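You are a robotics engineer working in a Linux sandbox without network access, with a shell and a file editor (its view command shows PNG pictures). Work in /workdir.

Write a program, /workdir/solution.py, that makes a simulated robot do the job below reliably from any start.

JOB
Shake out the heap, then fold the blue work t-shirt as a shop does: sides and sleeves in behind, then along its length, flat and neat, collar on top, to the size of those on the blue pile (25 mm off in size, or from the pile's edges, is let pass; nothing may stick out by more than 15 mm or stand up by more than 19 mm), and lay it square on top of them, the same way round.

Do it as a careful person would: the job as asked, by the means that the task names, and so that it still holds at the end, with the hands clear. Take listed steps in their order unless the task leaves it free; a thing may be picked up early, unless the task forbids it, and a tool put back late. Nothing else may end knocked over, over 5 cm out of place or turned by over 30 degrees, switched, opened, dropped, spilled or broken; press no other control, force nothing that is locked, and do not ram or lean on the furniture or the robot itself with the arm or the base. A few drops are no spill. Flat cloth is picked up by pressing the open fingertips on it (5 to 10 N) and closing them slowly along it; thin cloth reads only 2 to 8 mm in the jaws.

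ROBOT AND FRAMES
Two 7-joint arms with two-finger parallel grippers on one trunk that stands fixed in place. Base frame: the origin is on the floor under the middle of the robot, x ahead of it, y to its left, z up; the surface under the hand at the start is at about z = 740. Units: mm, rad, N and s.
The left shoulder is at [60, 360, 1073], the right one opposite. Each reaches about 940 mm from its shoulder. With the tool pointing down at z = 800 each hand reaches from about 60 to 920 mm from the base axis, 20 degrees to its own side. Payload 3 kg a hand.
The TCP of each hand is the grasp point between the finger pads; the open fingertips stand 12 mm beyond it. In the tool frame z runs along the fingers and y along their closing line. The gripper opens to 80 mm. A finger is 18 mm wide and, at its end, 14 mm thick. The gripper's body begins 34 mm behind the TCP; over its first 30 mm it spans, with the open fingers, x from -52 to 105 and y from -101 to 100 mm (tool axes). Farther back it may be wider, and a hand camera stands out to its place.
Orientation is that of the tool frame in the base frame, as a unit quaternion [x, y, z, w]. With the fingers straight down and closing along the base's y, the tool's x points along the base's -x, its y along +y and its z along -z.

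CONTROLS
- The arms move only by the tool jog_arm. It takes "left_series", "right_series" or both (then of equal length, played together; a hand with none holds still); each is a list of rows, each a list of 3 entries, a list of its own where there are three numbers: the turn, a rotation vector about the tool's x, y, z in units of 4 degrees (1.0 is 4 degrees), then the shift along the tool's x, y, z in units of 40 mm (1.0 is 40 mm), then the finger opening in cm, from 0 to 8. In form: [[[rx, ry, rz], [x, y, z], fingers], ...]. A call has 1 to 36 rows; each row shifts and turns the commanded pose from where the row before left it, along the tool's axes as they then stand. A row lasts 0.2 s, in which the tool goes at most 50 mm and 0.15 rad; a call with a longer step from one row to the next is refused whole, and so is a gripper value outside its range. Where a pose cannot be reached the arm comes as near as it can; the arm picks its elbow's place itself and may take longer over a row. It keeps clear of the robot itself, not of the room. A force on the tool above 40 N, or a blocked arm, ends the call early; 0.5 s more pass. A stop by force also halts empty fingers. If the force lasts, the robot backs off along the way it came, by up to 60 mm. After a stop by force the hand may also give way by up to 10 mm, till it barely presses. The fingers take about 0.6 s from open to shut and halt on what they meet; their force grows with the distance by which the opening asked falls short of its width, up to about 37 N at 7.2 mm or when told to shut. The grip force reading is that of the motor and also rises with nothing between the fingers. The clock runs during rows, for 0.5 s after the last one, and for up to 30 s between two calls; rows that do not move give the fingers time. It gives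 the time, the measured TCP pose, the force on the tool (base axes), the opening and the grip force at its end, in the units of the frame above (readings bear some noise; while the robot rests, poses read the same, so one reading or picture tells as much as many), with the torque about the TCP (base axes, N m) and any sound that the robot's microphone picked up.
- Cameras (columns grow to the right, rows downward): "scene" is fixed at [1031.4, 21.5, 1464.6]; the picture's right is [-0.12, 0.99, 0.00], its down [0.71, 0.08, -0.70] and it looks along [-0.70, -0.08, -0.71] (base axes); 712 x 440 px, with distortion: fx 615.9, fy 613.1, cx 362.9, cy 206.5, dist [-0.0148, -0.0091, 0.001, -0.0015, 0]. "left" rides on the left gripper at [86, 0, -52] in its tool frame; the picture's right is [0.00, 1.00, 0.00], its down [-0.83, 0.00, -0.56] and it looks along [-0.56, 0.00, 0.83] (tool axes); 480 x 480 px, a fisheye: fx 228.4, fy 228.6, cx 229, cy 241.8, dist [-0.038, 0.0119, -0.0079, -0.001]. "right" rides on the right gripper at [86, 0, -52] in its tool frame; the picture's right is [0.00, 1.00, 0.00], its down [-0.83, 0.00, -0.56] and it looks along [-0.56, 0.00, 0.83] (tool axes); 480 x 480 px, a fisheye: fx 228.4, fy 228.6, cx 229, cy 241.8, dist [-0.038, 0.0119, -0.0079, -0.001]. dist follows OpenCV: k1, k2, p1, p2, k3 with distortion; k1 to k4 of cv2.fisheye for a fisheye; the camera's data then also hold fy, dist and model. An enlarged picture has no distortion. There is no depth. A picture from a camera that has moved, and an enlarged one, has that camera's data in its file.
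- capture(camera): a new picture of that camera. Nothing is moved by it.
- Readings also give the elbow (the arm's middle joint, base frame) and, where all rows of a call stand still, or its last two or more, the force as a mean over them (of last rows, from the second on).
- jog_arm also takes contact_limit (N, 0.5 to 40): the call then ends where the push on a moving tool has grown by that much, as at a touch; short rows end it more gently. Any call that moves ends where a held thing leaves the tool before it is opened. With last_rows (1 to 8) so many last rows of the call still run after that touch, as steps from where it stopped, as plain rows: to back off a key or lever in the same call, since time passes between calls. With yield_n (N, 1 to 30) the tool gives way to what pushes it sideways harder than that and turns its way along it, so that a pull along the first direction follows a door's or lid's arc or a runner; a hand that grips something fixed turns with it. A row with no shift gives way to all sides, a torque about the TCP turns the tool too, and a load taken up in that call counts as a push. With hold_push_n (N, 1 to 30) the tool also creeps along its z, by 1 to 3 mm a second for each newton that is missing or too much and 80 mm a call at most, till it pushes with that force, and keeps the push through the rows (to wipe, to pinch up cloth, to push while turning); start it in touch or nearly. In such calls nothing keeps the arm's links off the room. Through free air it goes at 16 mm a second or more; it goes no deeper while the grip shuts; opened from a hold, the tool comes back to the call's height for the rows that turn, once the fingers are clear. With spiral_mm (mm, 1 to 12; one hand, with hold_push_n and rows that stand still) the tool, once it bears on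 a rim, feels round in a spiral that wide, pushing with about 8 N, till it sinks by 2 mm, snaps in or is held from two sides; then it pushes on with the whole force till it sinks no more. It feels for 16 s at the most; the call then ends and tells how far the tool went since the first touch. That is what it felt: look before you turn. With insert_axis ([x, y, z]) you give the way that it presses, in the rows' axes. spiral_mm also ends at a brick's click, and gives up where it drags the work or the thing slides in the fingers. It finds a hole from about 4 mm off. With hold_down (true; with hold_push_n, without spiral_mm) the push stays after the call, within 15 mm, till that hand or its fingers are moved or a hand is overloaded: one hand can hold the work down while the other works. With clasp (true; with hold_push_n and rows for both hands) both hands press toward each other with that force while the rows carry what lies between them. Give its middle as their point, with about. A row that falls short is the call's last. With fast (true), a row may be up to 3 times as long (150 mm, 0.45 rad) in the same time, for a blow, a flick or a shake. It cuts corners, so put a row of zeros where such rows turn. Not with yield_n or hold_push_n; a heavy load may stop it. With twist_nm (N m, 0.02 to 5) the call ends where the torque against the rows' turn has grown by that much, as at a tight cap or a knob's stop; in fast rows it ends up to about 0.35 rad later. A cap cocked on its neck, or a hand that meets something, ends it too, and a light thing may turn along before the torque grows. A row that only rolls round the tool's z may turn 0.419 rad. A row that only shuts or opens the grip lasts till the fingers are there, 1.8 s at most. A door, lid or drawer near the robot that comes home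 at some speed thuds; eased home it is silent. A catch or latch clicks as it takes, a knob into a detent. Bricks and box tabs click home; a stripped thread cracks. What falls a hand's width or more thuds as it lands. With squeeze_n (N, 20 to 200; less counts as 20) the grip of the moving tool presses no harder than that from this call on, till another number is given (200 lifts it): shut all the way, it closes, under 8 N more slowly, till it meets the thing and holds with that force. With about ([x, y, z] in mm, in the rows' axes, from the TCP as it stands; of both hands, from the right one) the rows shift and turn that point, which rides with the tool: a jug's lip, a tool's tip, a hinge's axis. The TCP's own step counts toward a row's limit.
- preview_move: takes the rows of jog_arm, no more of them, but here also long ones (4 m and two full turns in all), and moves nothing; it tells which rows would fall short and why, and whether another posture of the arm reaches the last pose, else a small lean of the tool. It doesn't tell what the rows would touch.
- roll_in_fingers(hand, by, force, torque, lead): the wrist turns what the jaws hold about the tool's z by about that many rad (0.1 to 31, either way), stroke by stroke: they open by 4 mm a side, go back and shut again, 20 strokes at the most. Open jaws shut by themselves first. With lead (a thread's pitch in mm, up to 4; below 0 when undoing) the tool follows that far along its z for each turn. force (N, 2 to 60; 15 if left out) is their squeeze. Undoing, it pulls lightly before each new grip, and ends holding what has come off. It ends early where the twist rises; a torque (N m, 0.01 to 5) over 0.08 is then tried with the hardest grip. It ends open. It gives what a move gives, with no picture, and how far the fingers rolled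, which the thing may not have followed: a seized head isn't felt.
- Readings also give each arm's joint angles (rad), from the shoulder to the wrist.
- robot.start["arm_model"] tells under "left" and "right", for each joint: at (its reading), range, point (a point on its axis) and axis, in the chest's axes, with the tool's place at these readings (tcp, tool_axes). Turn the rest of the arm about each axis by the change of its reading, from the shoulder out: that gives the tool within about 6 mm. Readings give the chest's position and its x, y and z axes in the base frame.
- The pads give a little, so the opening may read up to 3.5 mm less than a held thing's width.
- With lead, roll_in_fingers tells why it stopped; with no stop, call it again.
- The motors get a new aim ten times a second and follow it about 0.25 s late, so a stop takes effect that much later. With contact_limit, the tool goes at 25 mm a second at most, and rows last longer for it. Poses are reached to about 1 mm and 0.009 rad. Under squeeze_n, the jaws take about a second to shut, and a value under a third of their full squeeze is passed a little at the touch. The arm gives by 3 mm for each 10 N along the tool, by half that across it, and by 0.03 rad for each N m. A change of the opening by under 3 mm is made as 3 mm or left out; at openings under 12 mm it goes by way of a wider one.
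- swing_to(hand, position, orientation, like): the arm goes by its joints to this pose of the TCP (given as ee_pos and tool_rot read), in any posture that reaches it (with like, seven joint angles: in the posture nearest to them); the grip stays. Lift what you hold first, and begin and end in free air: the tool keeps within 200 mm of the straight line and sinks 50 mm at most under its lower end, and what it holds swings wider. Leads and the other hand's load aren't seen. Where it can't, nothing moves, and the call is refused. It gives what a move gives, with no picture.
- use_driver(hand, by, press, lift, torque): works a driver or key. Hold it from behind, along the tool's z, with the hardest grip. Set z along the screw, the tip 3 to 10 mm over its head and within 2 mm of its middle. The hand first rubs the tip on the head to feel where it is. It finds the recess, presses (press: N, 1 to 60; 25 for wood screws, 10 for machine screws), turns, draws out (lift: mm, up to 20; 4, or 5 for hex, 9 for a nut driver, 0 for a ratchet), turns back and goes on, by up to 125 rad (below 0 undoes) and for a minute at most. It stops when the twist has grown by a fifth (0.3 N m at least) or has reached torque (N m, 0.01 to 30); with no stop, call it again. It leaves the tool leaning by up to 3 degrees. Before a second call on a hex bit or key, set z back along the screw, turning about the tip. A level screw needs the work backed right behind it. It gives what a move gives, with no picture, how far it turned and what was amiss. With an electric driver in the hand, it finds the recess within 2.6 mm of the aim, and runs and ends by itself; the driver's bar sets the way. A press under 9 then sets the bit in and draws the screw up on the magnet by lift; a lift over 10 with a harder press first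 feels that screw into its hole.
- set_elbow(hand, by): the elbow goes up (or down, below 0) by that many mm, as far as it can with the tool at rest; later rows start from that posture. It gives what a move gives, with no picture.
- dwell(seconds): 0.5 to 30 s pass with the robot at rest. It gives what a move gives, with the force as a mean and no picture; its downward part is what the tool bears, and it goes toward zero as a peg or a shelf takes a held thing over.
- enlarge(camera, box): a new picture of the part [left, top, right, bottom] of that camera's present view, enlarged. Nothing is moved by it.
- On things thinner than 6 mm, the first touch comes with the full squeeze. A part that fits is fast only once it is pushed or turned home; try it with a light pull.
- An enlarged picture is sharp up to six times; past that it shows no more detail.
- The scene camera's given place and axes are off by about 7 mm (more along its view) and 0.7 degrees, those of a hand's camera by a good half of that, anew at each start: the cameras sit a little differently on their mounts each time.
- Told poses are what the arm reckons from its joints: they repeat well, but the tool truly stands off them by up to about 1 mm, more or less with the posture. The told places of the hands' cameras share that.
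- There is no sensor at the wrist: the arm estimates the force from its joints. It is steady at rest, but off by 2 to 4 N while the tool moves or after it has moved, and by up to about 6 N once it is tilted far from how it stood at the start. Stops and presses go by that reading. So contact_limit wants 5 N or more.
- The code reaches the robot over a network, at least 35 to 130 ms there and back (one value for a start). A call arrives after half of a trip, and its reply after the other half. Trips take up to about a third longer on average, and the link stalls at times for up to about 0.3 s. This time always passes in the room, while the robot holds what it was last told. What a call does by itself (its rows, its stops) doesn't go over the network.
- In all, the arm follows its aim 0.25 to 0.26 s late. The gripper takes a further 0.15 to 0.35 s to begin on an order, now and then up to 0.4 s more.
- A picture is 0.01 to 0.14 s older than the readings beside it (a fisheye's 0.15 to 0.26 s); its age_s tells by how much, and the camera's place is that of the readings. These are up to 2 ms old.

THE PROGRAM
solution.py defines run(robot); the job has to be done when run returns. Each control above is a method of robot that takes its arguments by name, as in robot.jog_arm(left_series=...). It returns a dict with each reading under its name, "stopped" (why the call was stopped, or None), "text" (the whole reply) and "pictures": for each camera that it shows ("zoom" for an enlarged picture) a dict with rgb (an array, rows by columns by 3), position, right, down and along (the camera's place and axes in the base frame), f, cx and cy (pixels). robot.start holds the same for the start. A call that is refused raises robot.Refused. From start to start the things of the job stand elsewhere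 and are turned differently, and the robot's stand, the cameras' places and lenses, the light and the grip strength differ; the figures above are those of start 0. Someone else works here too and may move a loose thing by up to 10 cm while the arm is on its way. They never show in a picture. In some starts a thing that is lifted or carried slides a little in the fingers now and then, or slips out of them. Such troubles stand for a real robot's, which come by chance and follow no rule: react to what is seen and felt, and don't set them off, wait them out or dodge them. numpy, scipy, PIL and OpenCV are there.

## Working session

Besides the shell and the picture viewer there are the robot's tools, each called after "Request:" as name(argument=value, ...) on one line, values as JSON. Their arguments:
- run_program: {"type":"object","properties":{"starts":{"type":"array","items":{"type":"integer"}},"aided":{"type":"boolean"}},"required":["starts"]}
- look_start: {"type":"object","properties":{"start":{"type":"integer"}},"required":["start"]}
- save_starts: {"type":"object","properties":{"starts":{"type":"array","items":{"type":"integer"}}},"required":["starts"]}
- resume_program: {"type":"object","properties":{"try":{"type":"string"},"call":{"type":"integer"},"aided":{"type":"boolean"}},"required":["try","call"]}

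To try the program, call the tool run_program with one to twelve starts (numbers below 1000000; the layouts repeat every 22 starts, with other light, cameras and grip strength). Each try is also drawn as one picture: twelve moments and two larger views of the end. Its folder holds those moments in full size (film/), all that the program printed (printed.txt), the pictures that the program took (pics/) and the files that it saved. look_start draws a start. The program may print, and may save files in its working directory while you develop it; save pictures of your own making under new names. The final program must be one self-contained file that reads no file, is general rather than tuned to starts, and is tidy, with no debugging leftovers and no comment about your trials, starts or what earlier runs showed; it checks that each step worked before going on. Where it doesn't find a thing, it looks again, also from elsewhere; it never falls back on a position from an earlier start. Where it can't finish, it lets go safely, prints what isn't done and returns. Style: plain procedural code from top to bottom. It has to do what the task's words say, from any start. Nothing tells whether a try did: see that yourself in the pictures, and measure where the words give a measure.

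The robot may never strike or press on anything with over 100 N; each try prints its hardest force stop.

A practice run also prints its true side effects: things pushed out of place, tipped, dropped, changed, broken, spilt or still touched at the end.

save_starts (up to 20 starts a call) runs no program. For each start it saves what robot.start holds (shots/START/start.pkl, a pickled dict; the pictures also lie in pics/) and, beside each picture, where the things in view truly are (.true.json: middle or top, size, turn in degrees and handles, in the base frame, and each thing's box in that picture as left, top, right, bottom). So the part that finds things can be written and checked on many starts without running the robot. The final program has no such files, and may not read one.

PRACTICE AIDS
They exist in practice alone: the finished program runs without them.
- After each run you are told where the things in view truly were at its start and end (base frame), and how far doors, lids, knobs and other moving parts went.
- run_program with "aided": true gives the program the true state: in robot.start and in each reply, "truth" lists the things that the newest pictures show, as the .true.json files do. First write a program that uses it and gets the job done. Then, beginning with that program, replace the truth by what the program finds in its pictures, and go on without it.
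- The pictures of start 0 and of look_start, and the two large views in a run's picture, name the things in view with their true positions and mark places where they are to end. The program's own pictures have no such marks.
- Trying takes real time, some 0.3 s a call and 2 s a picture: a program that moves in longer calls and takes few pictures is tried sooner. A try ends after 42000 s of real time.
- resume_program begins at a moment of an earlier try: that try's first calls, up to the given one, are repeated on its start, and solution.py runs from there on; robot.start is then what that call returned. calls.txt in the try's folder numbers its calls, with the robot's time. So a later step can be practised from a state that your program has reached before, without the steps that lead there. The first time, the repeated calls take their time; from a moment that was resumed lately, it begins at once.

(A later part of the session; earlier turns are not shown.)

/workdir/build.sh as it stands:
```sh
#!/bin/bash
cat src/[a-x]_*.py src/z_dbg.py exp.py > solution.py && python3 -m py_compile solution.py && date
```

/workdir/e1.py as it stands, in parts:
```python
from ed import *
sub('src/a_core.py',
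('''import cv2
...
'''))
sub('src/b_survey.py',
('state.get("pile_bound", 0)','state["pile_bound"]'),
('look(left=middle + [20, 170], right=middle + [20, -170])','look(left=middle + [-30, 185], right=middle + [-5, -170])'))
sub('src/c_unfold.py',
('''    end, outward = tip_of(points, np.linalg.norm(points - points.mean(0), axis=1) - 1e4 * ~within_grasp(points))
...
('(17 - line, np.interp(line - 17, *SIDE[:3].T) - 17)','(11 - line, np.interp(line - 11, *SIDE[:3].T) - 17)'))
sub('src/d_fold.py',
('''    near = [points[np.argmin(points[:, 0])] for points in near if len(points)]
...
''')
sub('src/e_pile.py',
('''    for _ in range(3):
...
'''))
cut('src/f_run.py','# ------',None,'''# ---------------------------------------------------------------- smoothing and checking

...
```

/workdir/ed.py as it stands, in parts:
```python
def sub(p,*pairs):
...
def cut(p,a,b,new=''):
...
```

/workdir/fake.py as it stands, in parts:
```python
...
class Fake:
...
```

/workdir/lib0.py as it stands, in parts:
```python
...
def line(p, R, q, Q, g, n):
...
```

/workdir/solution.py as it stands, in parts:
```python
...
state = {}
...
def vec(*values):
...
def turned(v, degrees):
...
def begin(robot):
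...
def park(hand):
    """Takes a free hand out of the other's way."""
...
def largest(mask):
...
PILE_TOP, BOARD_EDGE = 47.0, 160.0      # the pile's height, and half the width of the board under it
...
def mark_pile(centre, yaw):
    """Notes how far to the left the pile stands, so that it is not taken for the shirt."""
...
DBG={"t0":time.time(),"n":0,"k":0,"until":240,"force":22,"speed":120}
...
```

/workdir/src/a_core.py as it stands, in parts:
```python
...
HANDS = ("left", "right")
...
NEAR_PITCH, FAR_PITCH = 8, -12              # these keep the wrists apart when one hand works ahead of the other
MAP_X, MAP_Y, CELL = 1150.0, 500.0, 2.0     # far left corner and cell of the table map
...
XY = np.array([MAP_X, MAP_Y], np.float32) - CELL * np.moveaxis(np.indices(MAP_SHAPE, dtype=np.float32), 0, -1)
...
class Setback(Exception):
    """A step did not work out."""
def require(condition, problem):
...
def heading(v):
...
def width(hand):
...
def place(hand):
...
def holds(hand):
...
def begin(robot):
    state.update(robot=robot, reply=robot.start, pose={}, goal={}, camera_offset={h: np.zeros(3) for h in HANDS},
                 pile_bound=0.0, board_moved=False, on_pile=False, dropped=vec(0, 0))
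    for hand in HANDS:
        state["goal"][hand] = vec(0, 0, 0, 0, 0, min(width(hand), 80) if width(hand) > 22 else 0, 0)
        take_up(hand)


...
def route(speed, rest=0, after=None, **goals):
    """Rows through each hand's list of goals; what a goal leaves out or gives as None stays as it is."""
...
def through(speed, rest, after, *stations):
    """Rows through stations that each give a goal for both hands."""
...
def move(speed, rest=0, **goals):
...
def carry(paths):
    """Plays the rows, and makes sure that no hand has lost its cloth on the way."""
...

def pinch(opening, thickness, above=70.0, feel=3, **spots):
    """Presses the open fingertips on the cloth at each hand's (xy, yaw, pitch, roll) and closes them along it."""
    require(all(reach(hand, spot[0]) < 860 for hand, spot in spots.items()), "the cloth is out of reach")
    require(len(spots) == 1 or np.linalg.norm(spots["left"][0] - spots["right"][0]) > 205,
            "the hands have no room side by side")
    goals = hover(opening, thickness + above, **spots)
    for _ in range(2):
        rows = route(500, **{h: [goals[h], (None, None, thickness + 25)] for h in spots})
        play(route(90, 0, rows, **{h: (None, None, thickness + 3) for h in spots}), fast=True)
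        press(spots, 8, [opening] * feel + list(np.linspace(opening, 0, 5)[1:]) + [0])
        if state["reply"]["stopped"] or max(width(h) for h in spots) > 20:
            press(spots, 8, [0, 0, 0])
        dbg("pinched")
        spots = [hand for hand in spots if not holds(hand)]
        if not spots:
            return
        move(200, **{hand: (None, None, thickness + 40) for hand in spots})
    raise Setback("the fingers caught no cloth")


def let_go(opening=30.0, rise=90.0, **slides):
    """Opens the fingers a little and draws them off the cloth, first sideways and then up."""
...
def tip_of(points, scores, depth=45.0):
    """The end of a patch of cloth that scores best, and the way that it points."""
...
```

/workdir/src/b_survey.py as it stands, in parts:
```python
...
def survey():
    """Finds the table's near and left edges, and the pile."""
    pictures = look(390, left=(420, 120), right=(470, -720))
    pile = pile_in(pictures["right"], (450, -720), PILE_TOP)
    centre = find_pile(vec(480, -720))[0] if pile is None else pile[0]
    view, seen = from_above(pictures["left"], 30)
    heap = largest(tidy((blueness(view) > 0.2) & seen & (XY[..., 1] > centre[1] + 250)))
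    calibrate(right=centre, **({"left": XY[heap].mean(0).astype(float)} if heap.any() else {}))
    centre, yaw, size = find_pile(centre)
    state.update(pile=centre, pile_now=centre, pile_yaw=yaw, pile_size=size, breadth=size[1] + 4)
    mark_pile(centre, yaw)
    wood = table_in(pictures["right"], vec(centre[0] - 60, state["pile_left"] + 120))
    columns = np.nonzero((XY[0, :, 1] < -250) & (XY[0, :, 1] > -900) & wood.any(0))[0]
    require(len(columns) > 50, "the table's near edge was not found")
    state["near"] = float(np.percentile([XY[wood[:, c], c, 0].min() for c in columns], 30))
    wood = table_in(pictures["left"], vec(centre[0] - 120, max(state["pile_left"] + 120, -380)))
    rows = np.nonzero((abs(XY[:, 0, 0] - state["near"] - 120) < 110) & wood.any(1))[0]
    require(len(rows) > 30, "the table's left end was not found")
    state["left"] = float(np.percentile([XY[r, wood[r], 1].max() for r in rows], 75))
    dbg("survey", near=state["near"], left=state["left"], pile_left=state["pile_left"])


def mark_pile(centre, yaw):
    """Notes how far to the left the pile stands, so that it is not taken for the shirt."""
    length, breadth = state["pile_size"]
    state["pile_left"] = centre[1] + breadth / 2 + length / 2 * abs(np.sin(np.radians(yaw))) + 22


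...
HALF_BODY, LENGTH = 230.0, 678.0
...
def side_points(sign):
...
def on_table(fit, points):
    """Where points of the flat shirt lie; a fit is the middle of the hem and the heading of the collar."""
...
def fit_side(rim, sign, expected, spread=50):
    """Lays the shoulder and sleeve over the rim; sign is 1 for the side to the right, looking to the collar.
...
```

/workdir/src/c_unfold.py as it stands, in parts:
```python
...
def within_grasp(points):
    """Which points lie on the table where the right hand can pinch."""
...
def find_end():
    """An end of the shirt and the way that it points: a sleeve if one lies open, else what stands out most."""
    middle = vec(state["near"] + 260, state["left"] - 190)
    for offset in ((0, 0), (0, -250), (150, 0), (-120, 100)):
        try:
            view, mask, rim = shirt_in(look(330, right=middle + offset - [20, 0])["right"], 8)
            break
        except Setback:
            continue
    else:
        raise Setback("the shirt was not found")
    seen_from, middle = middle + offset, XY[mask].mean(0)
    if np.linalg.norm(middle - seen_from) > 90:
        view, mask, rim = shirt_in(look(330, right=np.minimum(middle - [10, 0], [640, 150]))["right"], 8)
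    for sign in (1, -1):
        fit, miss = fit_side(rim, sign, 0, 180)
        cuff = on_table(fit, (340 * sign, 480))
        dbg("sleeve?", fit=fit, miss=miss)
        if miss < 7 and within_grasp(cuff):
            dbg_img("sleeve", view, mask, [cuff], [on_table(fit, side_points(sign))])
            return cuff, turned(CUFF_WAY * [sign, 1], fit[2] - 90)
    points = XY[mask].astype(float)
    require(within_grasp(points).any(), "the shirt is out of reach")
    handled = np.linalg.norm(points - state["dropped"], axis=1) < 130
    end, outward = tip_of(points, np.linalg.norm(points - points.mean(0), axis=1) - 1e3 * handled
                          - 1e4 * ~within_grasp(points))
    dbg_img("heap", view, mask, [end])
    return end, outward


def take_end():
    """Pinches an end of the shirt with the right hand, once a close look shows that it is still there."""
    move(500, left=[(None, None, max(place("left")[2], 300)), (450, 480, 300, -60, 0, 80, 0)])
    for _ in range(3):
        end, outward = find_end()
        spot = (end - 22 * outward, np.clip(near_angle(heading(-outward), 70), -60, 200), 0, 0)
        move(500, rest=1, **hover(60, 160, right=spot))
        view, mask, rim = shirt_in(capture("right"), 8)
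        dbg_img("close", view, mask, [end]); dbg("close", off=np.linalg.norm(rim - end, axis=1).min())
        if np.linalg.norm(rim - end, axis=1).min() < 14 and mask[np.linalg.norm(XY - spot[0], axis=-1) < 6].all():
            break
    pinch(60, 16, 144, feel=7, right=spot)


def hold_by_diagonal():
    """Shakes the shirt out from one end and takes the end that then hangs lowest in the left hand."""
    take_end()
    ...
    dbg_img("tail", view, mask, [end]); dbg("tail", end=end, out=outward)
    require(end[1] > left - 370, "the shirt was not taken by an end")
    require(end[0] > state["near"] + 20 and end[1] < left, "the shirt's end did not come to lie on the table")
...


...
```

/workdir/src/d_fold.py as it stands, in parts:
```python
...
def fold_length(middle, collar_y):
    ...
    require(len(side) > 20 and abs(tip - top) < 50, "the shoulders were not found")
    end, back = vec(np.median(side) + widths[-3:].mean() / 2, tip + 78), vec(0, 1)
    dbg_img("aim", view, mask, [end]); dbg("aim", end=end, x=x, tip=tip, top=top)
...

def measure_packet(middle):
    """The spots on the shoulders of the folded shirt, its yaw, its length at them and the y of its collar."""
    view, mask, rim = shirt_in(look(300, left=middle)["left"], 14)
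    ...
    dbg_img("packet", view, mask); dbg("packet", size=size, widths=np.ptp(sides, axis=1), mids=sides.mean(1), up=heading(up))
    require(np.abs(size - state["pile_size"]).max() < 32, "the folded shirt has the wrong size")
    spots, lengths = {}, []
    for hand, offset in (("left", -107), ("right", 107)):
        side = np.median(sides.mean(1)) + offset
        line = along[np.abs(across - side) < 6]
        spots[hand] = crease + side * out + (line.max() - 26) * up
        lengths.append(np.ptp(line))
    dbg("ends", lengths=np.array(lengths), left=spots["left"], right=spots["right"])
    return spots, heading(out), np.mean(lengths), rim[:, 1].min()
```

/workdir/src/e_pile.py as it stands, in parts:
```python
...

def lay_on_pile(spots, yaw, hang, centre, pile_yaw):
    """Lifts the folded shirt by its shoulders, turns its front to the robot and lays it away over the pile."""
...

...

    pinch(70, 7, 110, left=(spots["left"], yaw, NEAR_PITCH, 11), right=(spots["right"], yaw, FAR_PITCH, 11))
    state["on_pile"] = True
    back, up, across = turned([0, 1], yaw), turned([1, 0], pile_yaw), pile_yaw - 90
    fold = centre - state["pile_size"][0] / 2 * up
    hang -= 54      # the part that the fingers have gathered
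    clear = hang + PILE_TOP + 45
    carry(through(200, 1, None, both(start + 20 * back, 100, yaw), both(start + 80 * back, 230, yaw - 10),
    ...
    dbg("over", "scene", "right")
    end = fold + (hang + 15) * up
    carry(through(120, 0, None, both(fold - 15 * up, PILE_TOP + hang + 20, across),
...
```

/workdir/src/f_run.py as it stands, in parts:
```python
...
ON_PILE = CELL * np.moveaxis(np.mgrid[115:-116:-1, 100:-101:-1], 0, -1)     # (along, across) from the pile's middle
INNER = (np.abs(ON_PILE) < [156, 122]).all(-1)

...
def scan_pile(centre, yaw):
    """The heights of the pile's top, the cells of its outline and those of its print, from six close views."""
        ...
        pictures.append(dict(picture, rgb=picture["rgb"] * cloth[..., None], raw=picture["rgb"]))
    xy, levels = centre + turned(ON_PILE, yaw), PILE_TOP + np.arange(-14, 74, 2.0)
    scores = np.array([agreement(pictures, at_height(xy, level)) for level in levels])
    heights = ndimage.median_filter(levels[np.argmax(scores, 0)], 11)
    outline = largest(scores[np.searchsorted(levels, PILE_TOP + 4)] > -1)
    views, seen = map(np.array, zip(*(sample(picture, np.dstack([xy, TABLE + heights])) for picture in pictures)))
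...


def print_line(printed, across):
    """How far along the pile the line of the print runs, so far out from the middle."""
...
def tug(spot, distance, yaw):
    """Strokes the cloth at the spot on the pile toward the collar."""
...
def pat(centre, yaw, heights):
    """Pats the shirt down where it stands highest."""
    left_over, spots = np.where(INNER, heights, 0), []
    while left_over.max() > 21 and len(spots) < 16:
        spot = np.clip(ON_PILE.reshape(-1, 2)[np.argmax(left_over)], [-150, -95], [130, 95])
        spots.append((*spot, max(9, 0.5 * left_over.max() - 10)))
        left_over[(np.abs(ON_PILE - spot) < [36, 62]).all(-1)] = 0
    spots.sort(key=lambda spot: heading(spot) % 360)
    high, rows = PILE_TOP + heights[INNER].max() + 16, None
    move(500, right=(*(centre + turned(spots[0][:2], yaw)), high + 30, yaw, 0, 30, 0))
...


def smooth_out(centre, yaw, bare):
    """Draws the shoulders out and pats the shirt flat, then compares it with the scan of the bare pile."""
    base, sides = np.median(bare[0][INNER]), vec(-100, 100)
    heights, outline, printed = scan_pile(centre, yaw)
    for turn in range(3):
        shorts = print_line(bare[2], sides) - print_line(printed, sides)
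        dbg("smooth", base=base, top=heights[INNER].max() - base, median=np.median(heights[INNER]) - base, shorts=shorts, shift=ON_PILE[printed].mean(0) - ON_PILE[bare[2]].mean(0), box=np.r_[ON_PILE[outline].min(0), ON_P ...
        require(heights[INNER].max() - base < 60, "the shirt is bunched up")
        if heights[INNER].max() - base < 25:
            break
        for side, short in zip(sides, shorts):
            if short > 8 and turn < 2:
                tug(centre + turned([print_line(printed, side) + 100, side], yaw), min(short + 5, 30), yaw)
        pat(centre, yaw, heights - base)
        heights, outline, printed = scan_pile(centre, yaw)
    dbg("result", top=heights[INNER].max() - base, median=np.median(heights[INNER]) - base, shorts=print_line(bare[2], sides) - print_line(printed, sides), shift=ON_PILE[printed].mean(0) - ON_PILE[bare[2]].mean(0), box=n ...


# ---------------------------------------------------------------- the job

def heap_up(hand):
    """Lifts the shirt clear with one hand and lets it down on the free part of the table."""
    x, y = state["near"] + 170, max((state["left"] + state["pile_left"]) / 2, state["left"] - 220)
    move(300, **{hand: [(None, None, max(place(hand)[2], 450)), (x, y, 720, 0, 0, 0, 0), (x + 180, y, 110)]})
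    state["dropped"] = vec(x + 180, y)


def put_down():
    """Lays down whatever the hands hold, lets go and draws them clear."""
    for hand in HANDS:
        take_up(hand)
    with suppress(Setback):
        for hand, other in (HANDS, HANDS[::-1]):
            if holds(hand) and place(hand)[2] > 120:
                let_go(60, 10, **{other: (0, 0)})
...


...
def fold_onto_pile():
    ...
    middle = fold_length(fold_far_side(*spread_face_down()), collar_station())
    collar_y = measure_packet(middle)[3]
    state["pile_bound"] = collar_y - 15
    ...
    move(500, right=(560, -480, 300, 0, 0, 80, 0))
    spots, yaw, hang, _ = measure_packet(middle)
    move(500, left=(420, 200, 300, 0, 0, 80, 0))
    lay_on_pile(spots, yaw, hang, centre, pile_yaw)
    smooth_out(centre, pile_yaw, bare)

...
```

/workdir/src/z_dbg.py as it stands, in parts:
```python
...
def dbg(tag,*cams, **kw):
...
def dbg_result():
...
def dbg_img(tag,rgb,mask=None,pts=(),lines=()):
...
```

View /workdir/m.png

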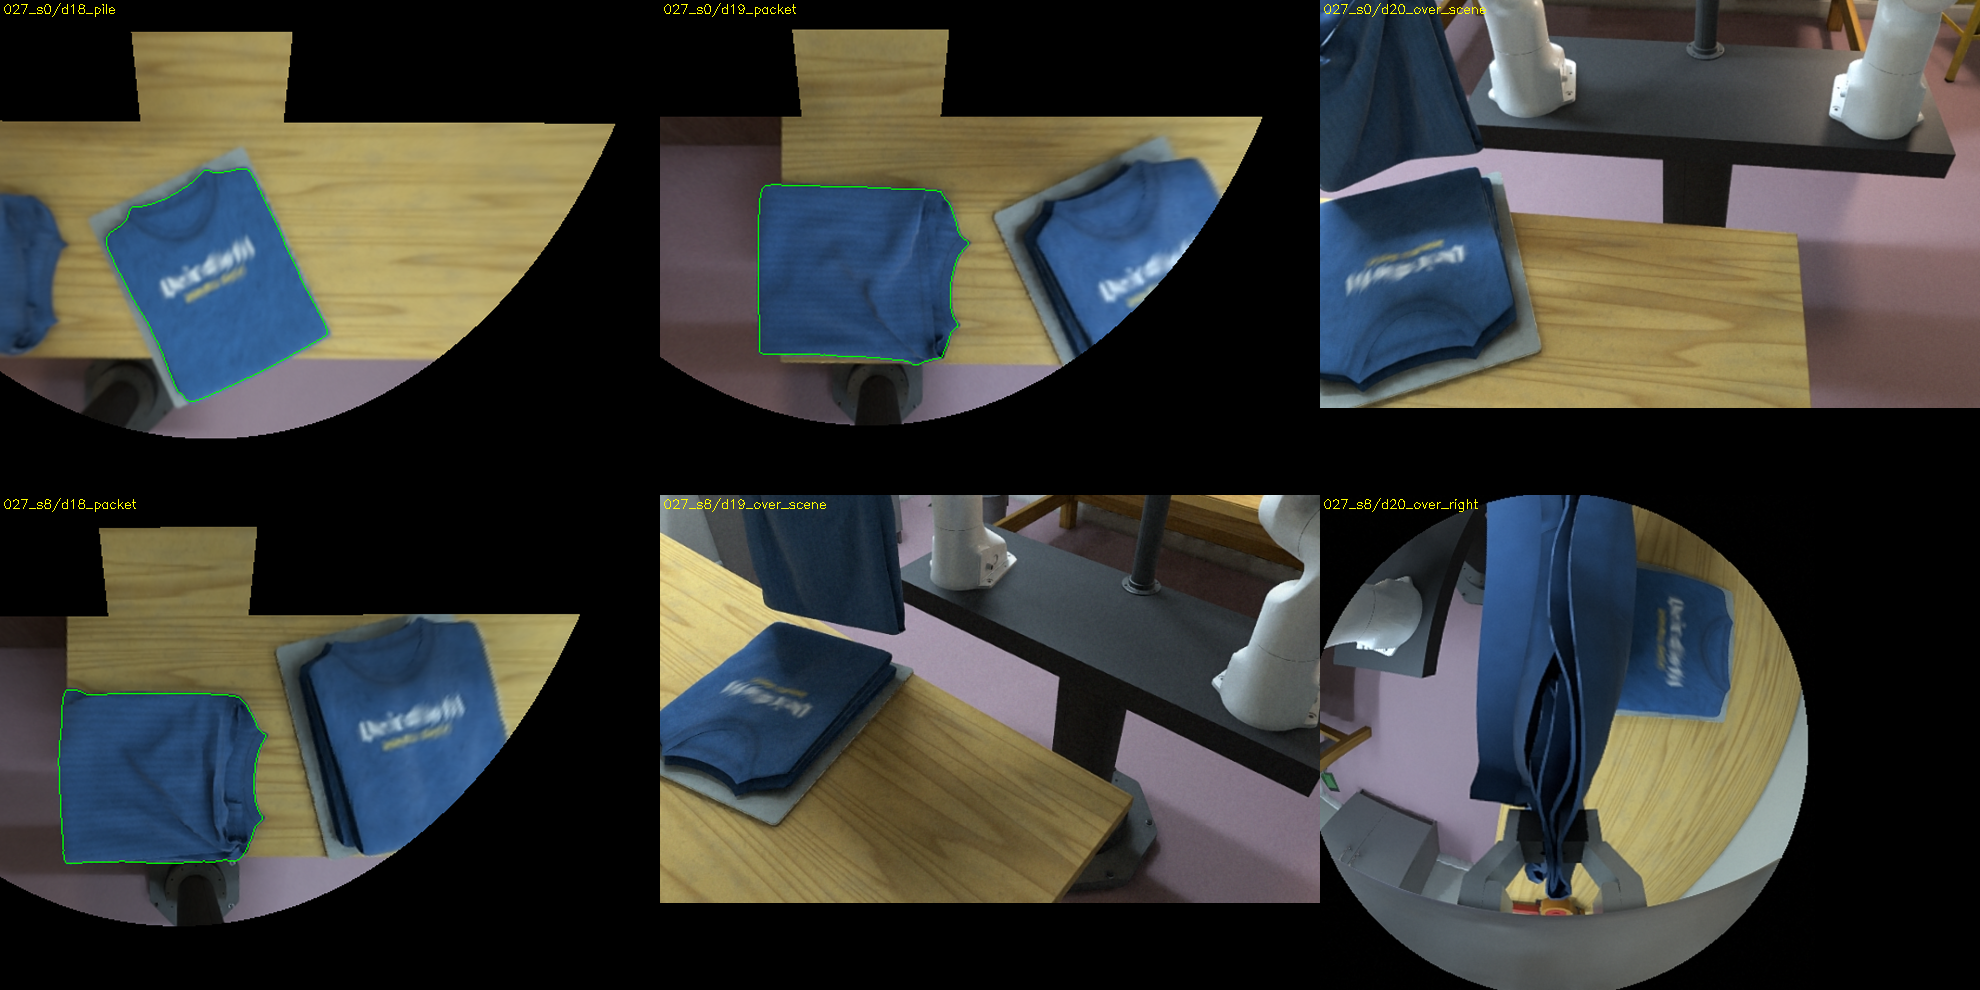

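```bash
cd /workdir && for s in 0 8 20 4 19; do grep -E "^\[(ends|over|down)" runs/027_start$s/log.txt | tail -3 | cut -c1-300; done; python3 grid.py 4 500 runs/027_start{0,20,4,19}/d*over_right.png runs/027_start{0,20,4,19}/scan2.png
```

```text
[ends] t=230.8 wall=2631 lengths=[322.6, 333.4] left=[432.6, -83.7] right=[646.4, -94.4] own [[471, -98, 760], [624, -93, 751], [576, -2, 762], [606, 7, 745]] neck [536, -121, 742] top 784.0 open 0.29
[over] t=245.7 wall=2867 own [[344, -450, 1137], [400, -585, 1098], [407, -537, 941], [359, -544, 959]] neck [333, -516, 1100] top 1137.0 open 0.08
[down] t=250.9 wall=2968 own [[625, -308, 837], [672, -453, 801], [517, -475, 793], [527, -458, 812]] neck [627, -377, 828] top 841.0 open 0.26
[ends] t=237.7 wall=2629 lengths=[320.0, 326.0] left=[423.7, -20.0] right=[637.7, -24.0] own [[476, -33, 754], [602, -22, 746], [546, 74, 762], [581, 62, 745]] neck [537, -60, 742] top 796.0 open 0.29
[over] t=252.2 wall=2861 own [[411, -301, 1127], [432, -423, 1103], [454, -361, 985], [422, -390, 984]] neck [401, -367, 1101] top 1134.0 open 0.06
[down] t=257.2 wall=2966 own [[718, -212, 833], [723, -345, 814], [620, -313, 792], [618, -339, 802]] neck [691, -289, 823] top 837.0 open 0.26
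[ends] t=223.8 wall=2543 lengths=[336.5, 326.7] left=[355.9, -106.0] right=[570.1, -106.2] own [[410, -109, 751], [548, -99, 757], [443, -28, 750], [533, -22, 745]] neck [450, -139, 742] top 784.0 open 0.29
[over] t=240.1 wall=2802 own [[291, -349, 1118], [302, -474, 1105], [309, -397, 993], [279, -434, 972]] neck [266, -383, 1105] top 1132.0 open 0.07
[down] t=245.2 wall=2908 own [[610, -321, 829], [604, -452, 801], [499, -383, 798], [475, -420, 805]] neck [581, -362, 819] top 833.0 open 0.25
[ends] t=218.4 wall=2509 lengths=[296.4, 302.6] left=[394.5, -168.1] right=[608.7, -168.2] own [[450, -168, 747], [572, -157, 746], [484, -87, 756], [577, -76, 745]] neck [489, -200, 742] top 791.0 open 0.27
[over] t=235.1 wall=2769 own [[330, -451, 1082], [356, -558, 1083], [339, -481, 983], [365, -519, 913]] neck [312, -486, 1071] top 1095.0 open 0.08
[down] t=240.1 wall=2873 own [[609, -384, 830], [626, -494, 817], [528, -441, 792], [458, -489, 797]] neck [582, -429, 823] top 840.0 open 0.22
[ends] t=226.5 wall=2553 lengths=[282.2, 308.2] left=[356.2, -112.0] right=[570.1, -118.1] own [[406, -121, 761], [536, -89, 748], [429, -35, 754], [530, -19, 745]] neck [457, -147, 742] top 784.0 open 0.28
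[over] t=242.1 wall=2812 own [[312, -336, 1077], [298, -449, 1052], [290, -357, 964], [280, -424, 926]] neck [268, -380, 1072] top 1092.0 open 0.09
[down] t=247.0 wall=2927 own [[587, -333, 818], [561, -449, 803], [484, -353, 794], [427, -416, 803]] neck [548, -384, 827] top 848.0 open 0.22
```

View /workdir/m.png

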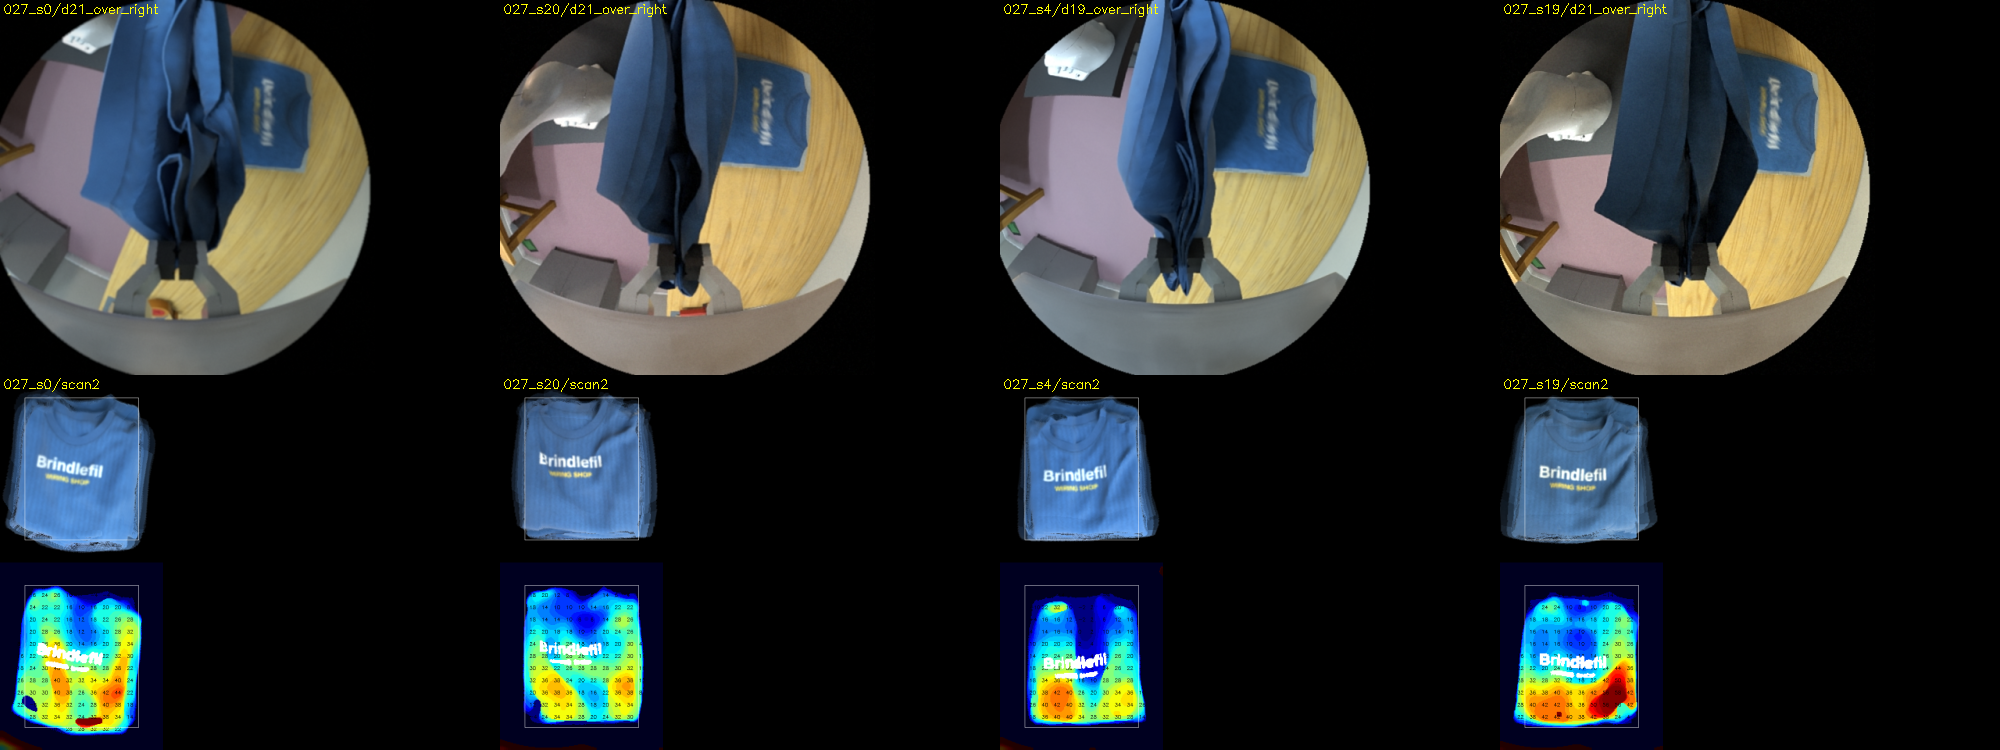

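```bash
cd /workdir && cp -r src old/src027 && cat ed.py && for d in runs/02[3-7]_start*; do l=$(grep -h "^\[survey" $d/log.txt | head -1 | sed -e 's/.* left=\([0-9.]*\) pile.*/\1/'); grep -h "^\[tail" $d/log.txt | sed -e 's/.*end=\[\([0-9.]*\), \([-0-9.]*\)\].*/\2/' | while read y; do python3 -c "print('$d', round($y-$l))"; done; done
python3 - <<'E'
from ed import *
sub('src/f_run.py',
("INNER = (np.abs(ON_PILE) < [156, 122]).all(-1)","INNER = (np.abs(ON_PILE - [9, 0]) < [147, 122]).all(-1)"),
("PILE_TOP + np.arange(-14, 74, 2.0)","PILE_TOP + np.arange(-24, 74, 2.0)"),
("outline = largest(scores[np.searchsorted(levels, PILE_TOP + 4)] > -1)","outline = largest(scores[np.searchsorted(levels, np.median(heights[INNER]) - 8)] > -1)"))
E
./build.sh; mkdir -p /tmp/x; cat > t11.py <<'E'
import os,sys; exec(open('solution.py').read()); ims=[]; root=os.getcwd(); os.chdir('/tmp/x')
for f in sys.argv[1:]:
    V=pickle.load(open(root+'/'+f,'rb')); P=[dict(p,rgb=p.get('raw',p['rgb'])) for p in V[0]]; it=iter(P+[dict(P[0],position=P[0]['position']+[9000,0,0])])
    look=lambda *a,**k:{'right':next(it)}; state['reply']={}
    T=[x for x in V[2] or [] if 'folded' in x['name']]; yaw=V[3] if len(V)>3 else T[0]['yaw']+90
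    h,o,p=scan_pile(V[1],yaw)
    if f.endswith('pile1.pkl'): base=np.median(h[INNER])+6
    print(f[5:],'base',base,'top',h[INNER].max()-base,'open',ndimage.grey_opening(h,9)[INNER].max()-base,'true',[x['top_z']-787 for x in V[2] or [] if 'top_z' in x],'med',np.median(h[INNER])-base,ON_PILE[o].min(0),ON_PILE[o].max(0),ON_PILE[p].mean(0).round(),print_line(p,vec(-100,100)).round(),p.sum()*4, turned(np.array(T[0]['centre'][:2])-V[1],-yaw).round() if T else ''); ims.append(cv2.imread(f"scan{DBG['s']}.png"))
cv2.imwrite(root+'/m.png',np.hstack(ims))
E
python3 t11.py runs/027_start{8,20,0,4,19}/views_pile*.pkl
```

```text
def sub(p,*pairs):
    s=open(p).read()
    for a,b in pairs:
        assert s.count(a)==1,(p,a,s.count(a)); s=s.replace(a,b)
    open(p,'w').write(s)
def cut(p,a,b,new=''):
    s=open(p).read(); i=s.index(a); j=s.index(b,i) if b else len(s); open(p,'w').write(s[:i]+new+s[j:])
runs/025_start0 -223
runs/025_start19 -243
runs/025_start3 -263
runs/025_start4 -225
runs/025_start5 -267
runs/025_start8 -237
runs/026_start0 -225
runs/026_start11 -237
runs/026_start19 -253
runs/026_start4 -217
runs/026_start5 -273
runs/026_start8 -239
runs/027_start0 -249
runs/027_start15 -329
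runs/027_start19 -229
runs/027_start20 -259
runs/027_start4 -217
runs/027_start8 -235
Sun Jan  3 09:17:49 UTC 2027
027_start8/views_pile1.pkl base 47.0 top 0.0 open -2.0 true [9.0] med -6.0 [-178. -142.] [178. 144.] [15. -1.] [16. 14.] 6224 [ 3. -1.]
027_start8/views_pile2.pkl base 47.0 top 42.0 open 42.0 true [49.0] med 22.0 [-176. -150.] [166. 150.] [0. 8.] [0. 1.] 4740 [ 3. -1.]
027_start8/views_pile3.pkl base 47.0 top 32.0 open 32.0 true [34.0] med 18.0 [-172. -154.] [176. 152.] [11.  6.] [ 8. 15.] 4668 [ 3. -1.]
027_start8/views_pile4.pkl base 47.0 top 30.0 open 30.0 true [31.0] med 18.0 [-172. -152.] [176. 152.] [14.  5.] [13. 15.] 4680 [ 3. -1.]
027_start8/views_pile5.pkl base 47.0 top 28.0 open 28.0 true [29.0] med 18.0 [-172. -152.] [176. 152.] [13.  6.] [12. 13.] 4736 [ 3. -1.]
027_start20/views_pile1.pkl base 45.0 top 0.0 open -2.0 true [-3.0] med -6.0 [-176. -140.] [174. 142.] [18. -1.] [19. 17.] 6252 [ 4. -0.]
027_start20/views_pile2.pkl base 45.0 top 42.0 open 40.0 true [45.0] med 24.0 [-164. -150.] [166. 142.] [ 9. 24.] [ 4. 12.] 3992 [ 4. -0.]
027_start20/views_pile3.pkl base 45.0 top 68.0 open 38.0 true [43.0] med 20.0 [-166. -152.] [166. 144.] [13. 27.] [13. 14.] 4436 [ 5. -0.]
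027_start0/views_pile1.pkl base 49.0 top 50.0 open -4.0 true [-3.0] med -6.0 [-176. -142.] [174. 142.] [17. -1.] [17. 16.] 6380 [ 4. -1.]
027_start0/views_pile2.pkl base 49.0 top 42.0 open 40.0 true [45.0] med 24.0 [-190. -146.] [168. 168.] [-3. 31.] [-22.   6.] 4944 [5. 0.]
027_start4/views_pile1.pkl base 37.0 top -2.0 open -2.0 true [4.0] med -6.0 [-176. -142.] [178. 142.] [17. -2.] [18. 16.] 6180 [ 7. -2.]
027_start4/views_pile2.pkl base 37.0 top 52.0 open 52.0 true [53.0] med 28.0 [-168. -158.] [152. 132.] [-24.  14.] [-17. -30.] 4504 [ 7. -2.]
027_start4/views_pile3.pkl base 37.0 top 36.0 open 36.0 true [40.0] med 20.0 [-166. -160.] [158. 136.] [-10.  16.] [  0. -17.] 4740 [ 7. -2.]
027_start4/views_pile4.pkl base 37.0 top 36.0 open 36.0 true [37.0] med 20.0 [-166. -156.] [162. 136.] [ 2. 15.] [ 8. -3.] 4668 [ 7. -2.]
027_start4/views_pile5.pkl base 37.0 top 36.0 open 34.0 true [38.0] med 20.0 [-168. -154.] [164. 136.] [-1. 16.] [ 7. -7.] 4660 [ 7. -2.]
027_start19/views_pile1.pkl base 45.0 top 44.0 open -2.0 true [-3.0] med -6.0 [-176. -138.] [174. 142.] [16. -0.] [18. 15.] 6184 [4. 1.]
027_start19/views_pile2.pkl base 45.0 top 60.0 open 60.0 true [60.0] med 24.0 [-174. -136.] [148. 164.] [-21.  21.] [-27. -17.] 4636 [4. 1.]
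```

```bash
cd /workdir && python3 - <<'E'
from ed import *
sub('src/a_core.py',
("on_pile=False, dropped=vec(0, 0))","on_pile=False, trailed_to=None)"),
('''def pinch(opening, thickness, above=70.0, feel=3, **spots):
    """Presses the open fingertips on the cloth at each hand's (xy, yaw, pitch, roll) and closes them along it."""''',
'''def pinch(opening, thickness, above=70.0, feel=3, least=0.0, **spots):
    """Presses the open fingertips on the cloth at each hand's (xy, yaw, pitch, roll) and closes them along it.

    A hand that catches nothing, or less than the least width, tries once more."""'''),
('''    for _ in range(2):
        rows = route(500, **{h: [goals[h]''','''    for wanted in (least, 0):
        rows = route(500, **{h: [goals[h]'''),
('''        spots = [hand for hand in spots if not holds(hand)]
        if not spots:
            return
        move(200, **{hand: (None, None, thickness + 40) for hand in spots})''',
'''        spots = [hand for hand in spots if not holds(hand) or width(hand) < wanted]
        if not spots:
            return
        let_go(30, 40, **{hand: (0, 0) for hand in spots})'''))
sub('src/b_survey.py',("breadth=size[1] + 4","breadth=size[1] - 6"))
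cut('src/c_unfold.py','''    for sign in (1, -1):
        fit, miss = fit_side(rim, sign, 0, 180)''','def take_end','''    points = XY[mask].astype(float)
    require(within_grasp(points).any(), "the shirt is out of reach")
    scores = np.linalg.norm(points - points.mean(0), axis=1)
    if state["trailed_to"] is not None:
        scores = np.linalg.norm(points - state["trailed_to"], axis=1)
    elif len(points) * CELL ** 2 > 110000:
        fit, miss, sign = min(((*fit_side(rim, sign, 0, 180), sign) for sign in (1, -1)), key=lambda side: side[1])
        dbg("sleeve?", fit=fit, miss=miss, sign=sign); dbg_img("sleeve", view, mask, [], [on_table(fit, side_points(sign))])
        if miss < 8.5:
            scores = -np.linalg.norm(points - on_table(fit, (400 * sign, 515)), axis=1)
    end, outward = tip_of(points, scores - 1e4 * ~within_grasp(points))
    dbg_img("heap", view, mask, [end]); dbg("heap", area=len(points) * CELL ** 2, end=end)
    return end, outward


''')
sub('src/c_unfold.py',
('''"""An end of the shirt and the way that it points: a sleeve if one lies open, else what stands out most."""''',
 '''"""An end of the shirt and the way that it points: a trailed end, an open sleeve, or what stands out most."""'''),
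('''    pinch(60, 16, 144, feel=7, right=spot)''','''    state["trailed_to"] = None
    pinch(60, 16, 144, feel=7, right=spot)'''),
("end[1] > left - 370","end[1] > left - 315"))
sub('src/d_fold.py',("tip + 78)","tip + 80)"),
('''its yaw, its length at them and the y of its collar."""''','''its yaw and the y of its collar."""'''),
('''    require(np.abs(size - state["pile_size"]).max() < 32, "the folded shirt has the wrong size")
    spots, lengths = {}, []''','''    droop = np.clip(rim[:, 1].min() + state["pile_size"][0] - state["left"], 0, 35)     # over the table's end
    require((np.abs(size - state["pile_size"]) < [28 + droop, 28]).all(), "the folded shirt has the wrong size")
    spots = {}'''),
('''        line = along[np.abs(across - side) < 6]
        spots[hand] = crease + side * out + (line.max() - 26) * up
        lengths.append(np.ptp(line))
    dbg("ends", lengths=np.array(lengths), left=spots["left"], right=spots["right"])
    return spots, heading(out), np.mean(lengths), rim[:, 1].min()''','''        spots[hand] = crease + side * out + (along[np.abs(across - side) < 6].max() - 26) * up
    dbg("ends", left=spots["left"], right=spots["right"])
    return spots, heading(out), rim[:, 1].min()'''),
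('''    length, breadth = state["pile_size"]
    dbg_img("strip"''','''    length, breadth = state["pile_size"][0], state["breadth"]
    dbg_img("strip"'''))
sub('src/e_pile.py',("def lay_on_pile(spots, yaw, hang, centre, pile_yaw):","def lay_on_pile(spots, yaw, centre, pile_yaw):"),
('''    pinch(70, 7, 110, left=(spots["left"], yaw, NEAR_PITCH, 11), right=(spots["right"], yaw, FAR_PITCH, 11))''',
 '''    pinch(70, 7, 110, least=4.5, left=(spots["left"], yaw, NEAR_PITCH, 11), right=(spots["right"], yaw, FAR_PITCH, 11))'''),
('''    fold = centre - state["pile_size"][0] / 2 * up
    hang -= 54      # the part that the fingers have gathered
''','''    fold = centre + turned([-state["pile_size"][0] / 2, 3], pile_yaw)
    hang = LENGTH / 2 - 69      # less the collar and the part that the fingers have gathered
'''),
("end = fold + (hang + 15) * up","end = fold + (hang + 31) * up"))
sub('src/f_run.py',
("heights = ndimage.median_filter(levels[np.argmax(scores, 0)], 11)","heights = ndimage.grey_opening(ndimage.median_filter(levels[np.argmax(scores, 0)], 11), 9)"),
("    spots, yaw, hang, _ = measure_packet(middle)","    spots, yaw, _ = measure_packet(middle)"),
("measure_packet(middle)[3]","measure_packet(middle)[2]"),
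("lay_on_pile(spots, yaw, hang, centre, pile_yaw)","lay_on_pile(spots, yaw, centre, pile_yaw)"),
("while left_over.max() > 21 and len(spots) < 16:","while not spots or left_over.max() > 20 and len(spots) < 14:"),
("max(9, 0.5 * left_over.max() - 10)","max(9, 0.5 * left_over.max() - 7)"),
("PILE_TOP + heights[INNER].max() + 16, None","PILE_TOP + heights[INNER].max() + 22, None"),
("heap_up(hand)\n                state","trail(hand)\n                state"))
cut('src/f_run.py','def smooth_out','def put_down','''def smooth_out(centre, yaw, bare):
    """Draws the shoulders out and pats the shirt flat, then compares it with the scan of the bare pile."""
    base, sides = np.median(bare[0][INNER]) + 6, vec(-100, 100)
    for rounds_left in range(4, -1, -1):
        heights, outline, printed = scan_pile(centre, yaw)
        top, shorts = heights[INNER].max() - base, print_line(bare[2], sides) - print_line(printed, sides)
        dbg("smooth", base=base, top=top, median=np.median(heights[INNER]) - base, shorts=shorts, shift=ON_PILE[printed].mean(0) - ON_PILE[bare[2]].mean(0), box=np.r_[ON_PILE[outline].min(0), ON_PILE[outline].max(0)]); dbg_result()
        require(top < 66, "the shirt is bunched up")
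        if top < 31 and shorts.max() < 10 or not rounds_left:
            break
        for side, short in zip(sides, shorts):
            if short > 7 and rounds_left > 1:
                tug(centre + turned([print_line(printed, side) + 100, side], yaw), min(1.4 * short + 4, 45), yaw)
        pat(centre, yaw, heights - base)
    shirt, pile = ON_PILE[outline], ON_PILE[bare[1]]
    require(heights[INNER].max() - np.median(heights[INNER]) < 19, "the shirt does not lie flat on the pile")
    require(np.abs([shirt.min(0) - pile.min(0), shirt.max(0) - pile.max(0), shorts]).max() < 25,
            "the shirt does not lie square on the pile")


# ---------------------------------------------------------------- the job

def trail(hand):
    """Lifts the shirt with one hand and trails it down over the table, so that its lowest end lies free."""
    left = state["left"] - 125
    right = min(max(state["left"] - 500, state["pile_left"] + 140), left)
    start, end = (min(left, 40), right) if hand == "right" else (max(right, -200), left)
    near, far = max(state["near"] + 130, 420), state["near"] + 390
    move(350, **{hand: [(None, None, max(place(hand)[2], 450)), (near, start, 700, 0, 0, 0, 0),
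                        (far, end, 300), (far - 60, end, 90)]})
    state["trailed_to"] = vec(far - 30, end)


''')
E
./build.sh; cat t10.py; cat runs/027_start15/calls.txt | head -40
```

```text
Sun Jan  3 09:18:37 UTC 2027
import os,sys; exec(open('solution.py').read()); from fake import Fake
exec(open('dry.py').read().split('def dry_late')[0]); os.makedirs('/tmp/x',exist_ok=True)
V=pickle.load(open('runs/026_start11/views_pile0.pkl','rb')); os.chdir('/tmp/x'); open('log.txt','w')
dbg_keep=lambda *a:None; dbg_img=lambda *a,**k:None
real_pinch,real_look=pinch,look; cur={}
holds=lambda h:state['goal'][h][5]==0
shirt_in=lambda *a: synth(cur['p'])
def pinch(*a,**k):
    real_pinch(*a,**k)
    if cur['next']: cur['p']=cur['next'].pop(0)
def find_pile(spot,height=47):
    real_look(height+290,right=spot); home=np.linalg.norm(spot-cur['home'])<5
    return spot,(cur['yaw'] if home else pile_station(min(cur['cy'],-60))[1]),vec(350,276)
def look(height=350.,outward=0.,**spots):
    r=real_look(height,outward,**spots)
    if height==250:
        cur['n']=cur.get('n',0)+1; p=dict(V[0][cur['n']%5]); p['position']=p['position']+np.r_[state['pile_now']-V[1],0]; r={'right':p}
    if height==300: cur['p']=cur['packet']
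    return r
for near,left,pile,yaw in ((384,174,(617,-716),6),(344,80,(547,-864),0),(242,236,(462,-665),0),(380,274,(622,-616),-8),(244,122,(462,-836),-4)):
    begin(Fake()); state.update(near=near,left=left,pile=vec(*pile),pile_now=vec(*pile),pile_yaw=yaw,pile_size=vec(350,274),breadth=280); mark_pile(state['pile'],yaw)
    print('==',near,left)
    end=max(near+25,320); y=min(left-45,(left+state["pile_left"]+640)/2); cy=collar_station()
    P=FULL.copy(); P[:,1]*=678/665; P[:,0]=np.minimum(P[:,0],138); cur.update(p=on_table(vec(end-20+138,y+15,-90),P),home=vec(*pile),yaw=yaw,cy=cy)
    P[:,0]=np.maximum(P[:,0],-138); cur['next']=[on_table(vec(end-20+138,y+15,-90),P),on_table(vec(end-20+138,cy+678,-90),P)]
    P[:,1]=np.maximum(P[:,1],678-353); cur['packet']=on_table(vec(end-20+138,cy+678,-90),P)
    def spread_face_down():
        v,m,r=look_along(vec(end+230,y-310)); print({h:(ints(state['goal'][h]),round(np.degrees(tilt_of(h,state['goal'][h])[1]))) for h in HANDS}); return v,r
    fold_onto_pile(); print('t',state['reply']['time']); put_down(); clear_pile(); return_board(); park('left'); park('right')
1 2.0 s jog_arm
2 2.1 s capture
3 2.3 s capture
4 4.6 s jog_arm
5 4.8 s capture
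6 4.9 s capture
7 7.1 s jog_arm
8 7.3 s capture
9 7.4 s capture
10 8.7 s jog_arm
11 8.8 s capture
12 11.3 s jog_arm
13 14.1 s jog_arm
14 14.2 s capture
15 15.9 s jog_arm
16 16.0 s capture
17 17.7 s jog_arm
18 27.4 s jog_arm
19 31.8 s jog_arm
20 32.0 s capture
21 34.0 s jog_arm
22 35.1 s jog_arm
23 36.9 s jog_arm
24 40.8 s jog_arm
25 42.5 s jog_arm
26 45.7 s jog_arm
27 45.8 s capture
28 49.3 s jog_arm
29 49.5 s capture
30 51.2 s jog_arm
31 55.0 s jog_arm
32 62.2 s jog_arm
33 66.4 s jog_arm
34 66.5 s capture
35 66.8 s capture
36 68.6 s jog_arm
37 69.7 s jog_arm
38 72.5 s jog_arm
39 77.5 s jog_arm
40 80.5 s jog_arm
```

```bash
cd /workdir && cat fake.py | head -70; cat > t12.py <<'E'
import os,sys; exec(open('solution.py').read()); from fake import Fake
os.chdir('/tmp/x'); open('log.txt','w')
for near,left,pile,yaw in ((384,174,(617,-716),6),(344,80,(547,-864),0),(242,236,(462,-665),0),(380,274,(622,-616),-8),(244,122,(462,-836),-4),(380,274,(608,-301),15),(344,80,(524,-453),13)):
    begin(Fake()); state.update(near=near,left=left,pile=vec(*pile),pile_now=vec(*pile),pile_yaw=yaw,pile_size=vec(350,274),breadth=280); mark_pile(state['pile'],yaw)
    print('==',near,left)
    park('left'); x=max(near+170,500); move(400,right=(x,left-690,470,80,0,0,0)); trail('right'); park('right')
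    move(400,left=(x+60,left-45,600,-90,0,0,0)); trail('left'); park('left'); print(state['reply']['time'])
E
python3 t12.py
```

```text
"""Kinematic stand-in for the robot: checks rows and reach offline."""
import numpy as np, pickle, kin
from scipy.spatial.transform import Rotation as Rot
class Fake:
    class Refused(Exception): pass
    def __init__(s, start=0):
        s.start=pickle.load(open(f'/workdir/shots/{start}/start.pkl','rb')); s.t=0
        s.q={h:np.array(s.start[h+'_joint angles']) for h in ('left','right')}
        s.cmd={h:(np.array(s.start[h+'_ee_pos']),Rot.from_quat(s.start[h+'_tool_rot'])) for h in s.q}; s.w={h:80 for h in s.q}
    def reply(s):
        r={'stopped':None,'text':'','time':s.t,'pictures':s.start['pictures']}
        for h in s.q:
            p,R,_,_=kin.fk(h,s.q[h]); r[h+'_ee_pos']=p; r[h+'_tool_rot']=Rot.from_matrix(R).as_quat(); r[h+'_force']=[0,0,0]; r[h+'_grip_width']=max(s.w[h],3); r[h+'_joint angles']=s.q[h]
        return r
    def jog_arm(s, left_series=None, right_series=None, fast=False, **kw):
        n=len(left_series or right_series); s.t+=0.5+0.2*n; worst={}; gap=1e9
        for k in range(n):
            for h,rows in (('left',left_series),('right',right_series)):
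                if not rows: continue
                t,d,g=rows[k]; assert np.linalg.norm(d)*40<=(150 if fast else 50)+1e-6 and np.radians(np.linalg.norm(t)*4)<=(0.45 if fast else 0.15)+1e-6 and 0<=g<=8,(rows[k])
                p,R=s.cmd[h]; p=p+R.apply(np.array(d)*40); R=R*Rot.from_rotvec(np.array(t)*4,degrees=True); s.cmd[h]=(p,R); s.w[h]=g*10
                s.q[h],e,a=kin.ik(h,p,R,s.q[h],25)
                if e+3*a>max(4,worst.get(h,[0])[0]): worst[h]=(e+3*a,k,n,np.round(p),round(e),round(a),np.round(s.q[h],2))
            P={}
            for h in s.q:
                t,R,pts,_=kin.fk(h,s.q[h]); body=[t-R[:,2]*65+R[:,1]*y for y in (-70,0,70)]+[t-R[:,2]*52+R[:,0]*70]
                P[h]=np.vstack([np.linspace(pts[3],pts[4],6),np.linspace(pts[4],pts[6],2),np.linspace(pts[6],t-R[:,2]*65,3),body])
            gap=min(gap,np.linalg.norm(P['left'][:,None]-P['right'][None],axis=2).min())
        for h,v in worst.items(): print('  SHORT',f't={s.t:.1f}',h,*v[1:])
        if gap<150: print('  CLOSE',f't={s.t:.1f}',round(gap),np.round(s.cmd['left'][0]),np.round(s.cmd['right'][0]))
        return s.reply()
    def capture(s,camera): return s.reply()
    def swing_to(s,hand,position,orientation,like=None):
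        R=Rot.from_quat(orientation); s.q[hand],e,a=kin.ik(hand,position,R,like,200); s.cmd[hand]=(np.array(position),R); s.t+=3; print('  swing',hand,round(e),round(a)); return s.reply()
== 384 174
18.700000000000003
== 344 80
18.700000000000003
== 242 236
18.1
== 380 274
18.5
== 244 122
18.700000000000003
== 380 274
18.1
== 344 80
18.700000000000003
```

```bash
cd /workdir && cat > exp.py <<'E'
real_lay, real_side = lay_sideways, hold_by_side
def role():
    for k,v in {(242,236):'A',(386,230):'B',(288,130):'C'}.items():
        if abs(state["near"]-k[0])<8 and abs(state["left"]-k[1])<5: return v
def lay_sideways(span, yaw):
    if not role(): return real_lay(span, yaw)
    DBG["until"]=270; DBG["f"]=DBG.get("f",'ABC'.index(role())-1)+1
    x=max(state["near"]+25,320)+240; y=min(state["left"]-45,(state["left"]+state["pile_left"]+640)/2)
    carry(through(450,0,None,{"left":(x,y,400,-90,0),"right":(x,y-440,400,yaw,0)},{"left":(x,y,600,-90,0),"right":(x,y-545,600,yaw,0)}))
    dbg("!! RECOVERED")
    hands=[("left",),("right",),HANDS][DBG["f"]%3]
    let_go(40,5,**{h:(0,0) for h in hands})
    raise Setback("test drop "+str(hands))
E
./build.sh
```

```text
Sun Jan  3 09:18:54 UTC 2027
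```

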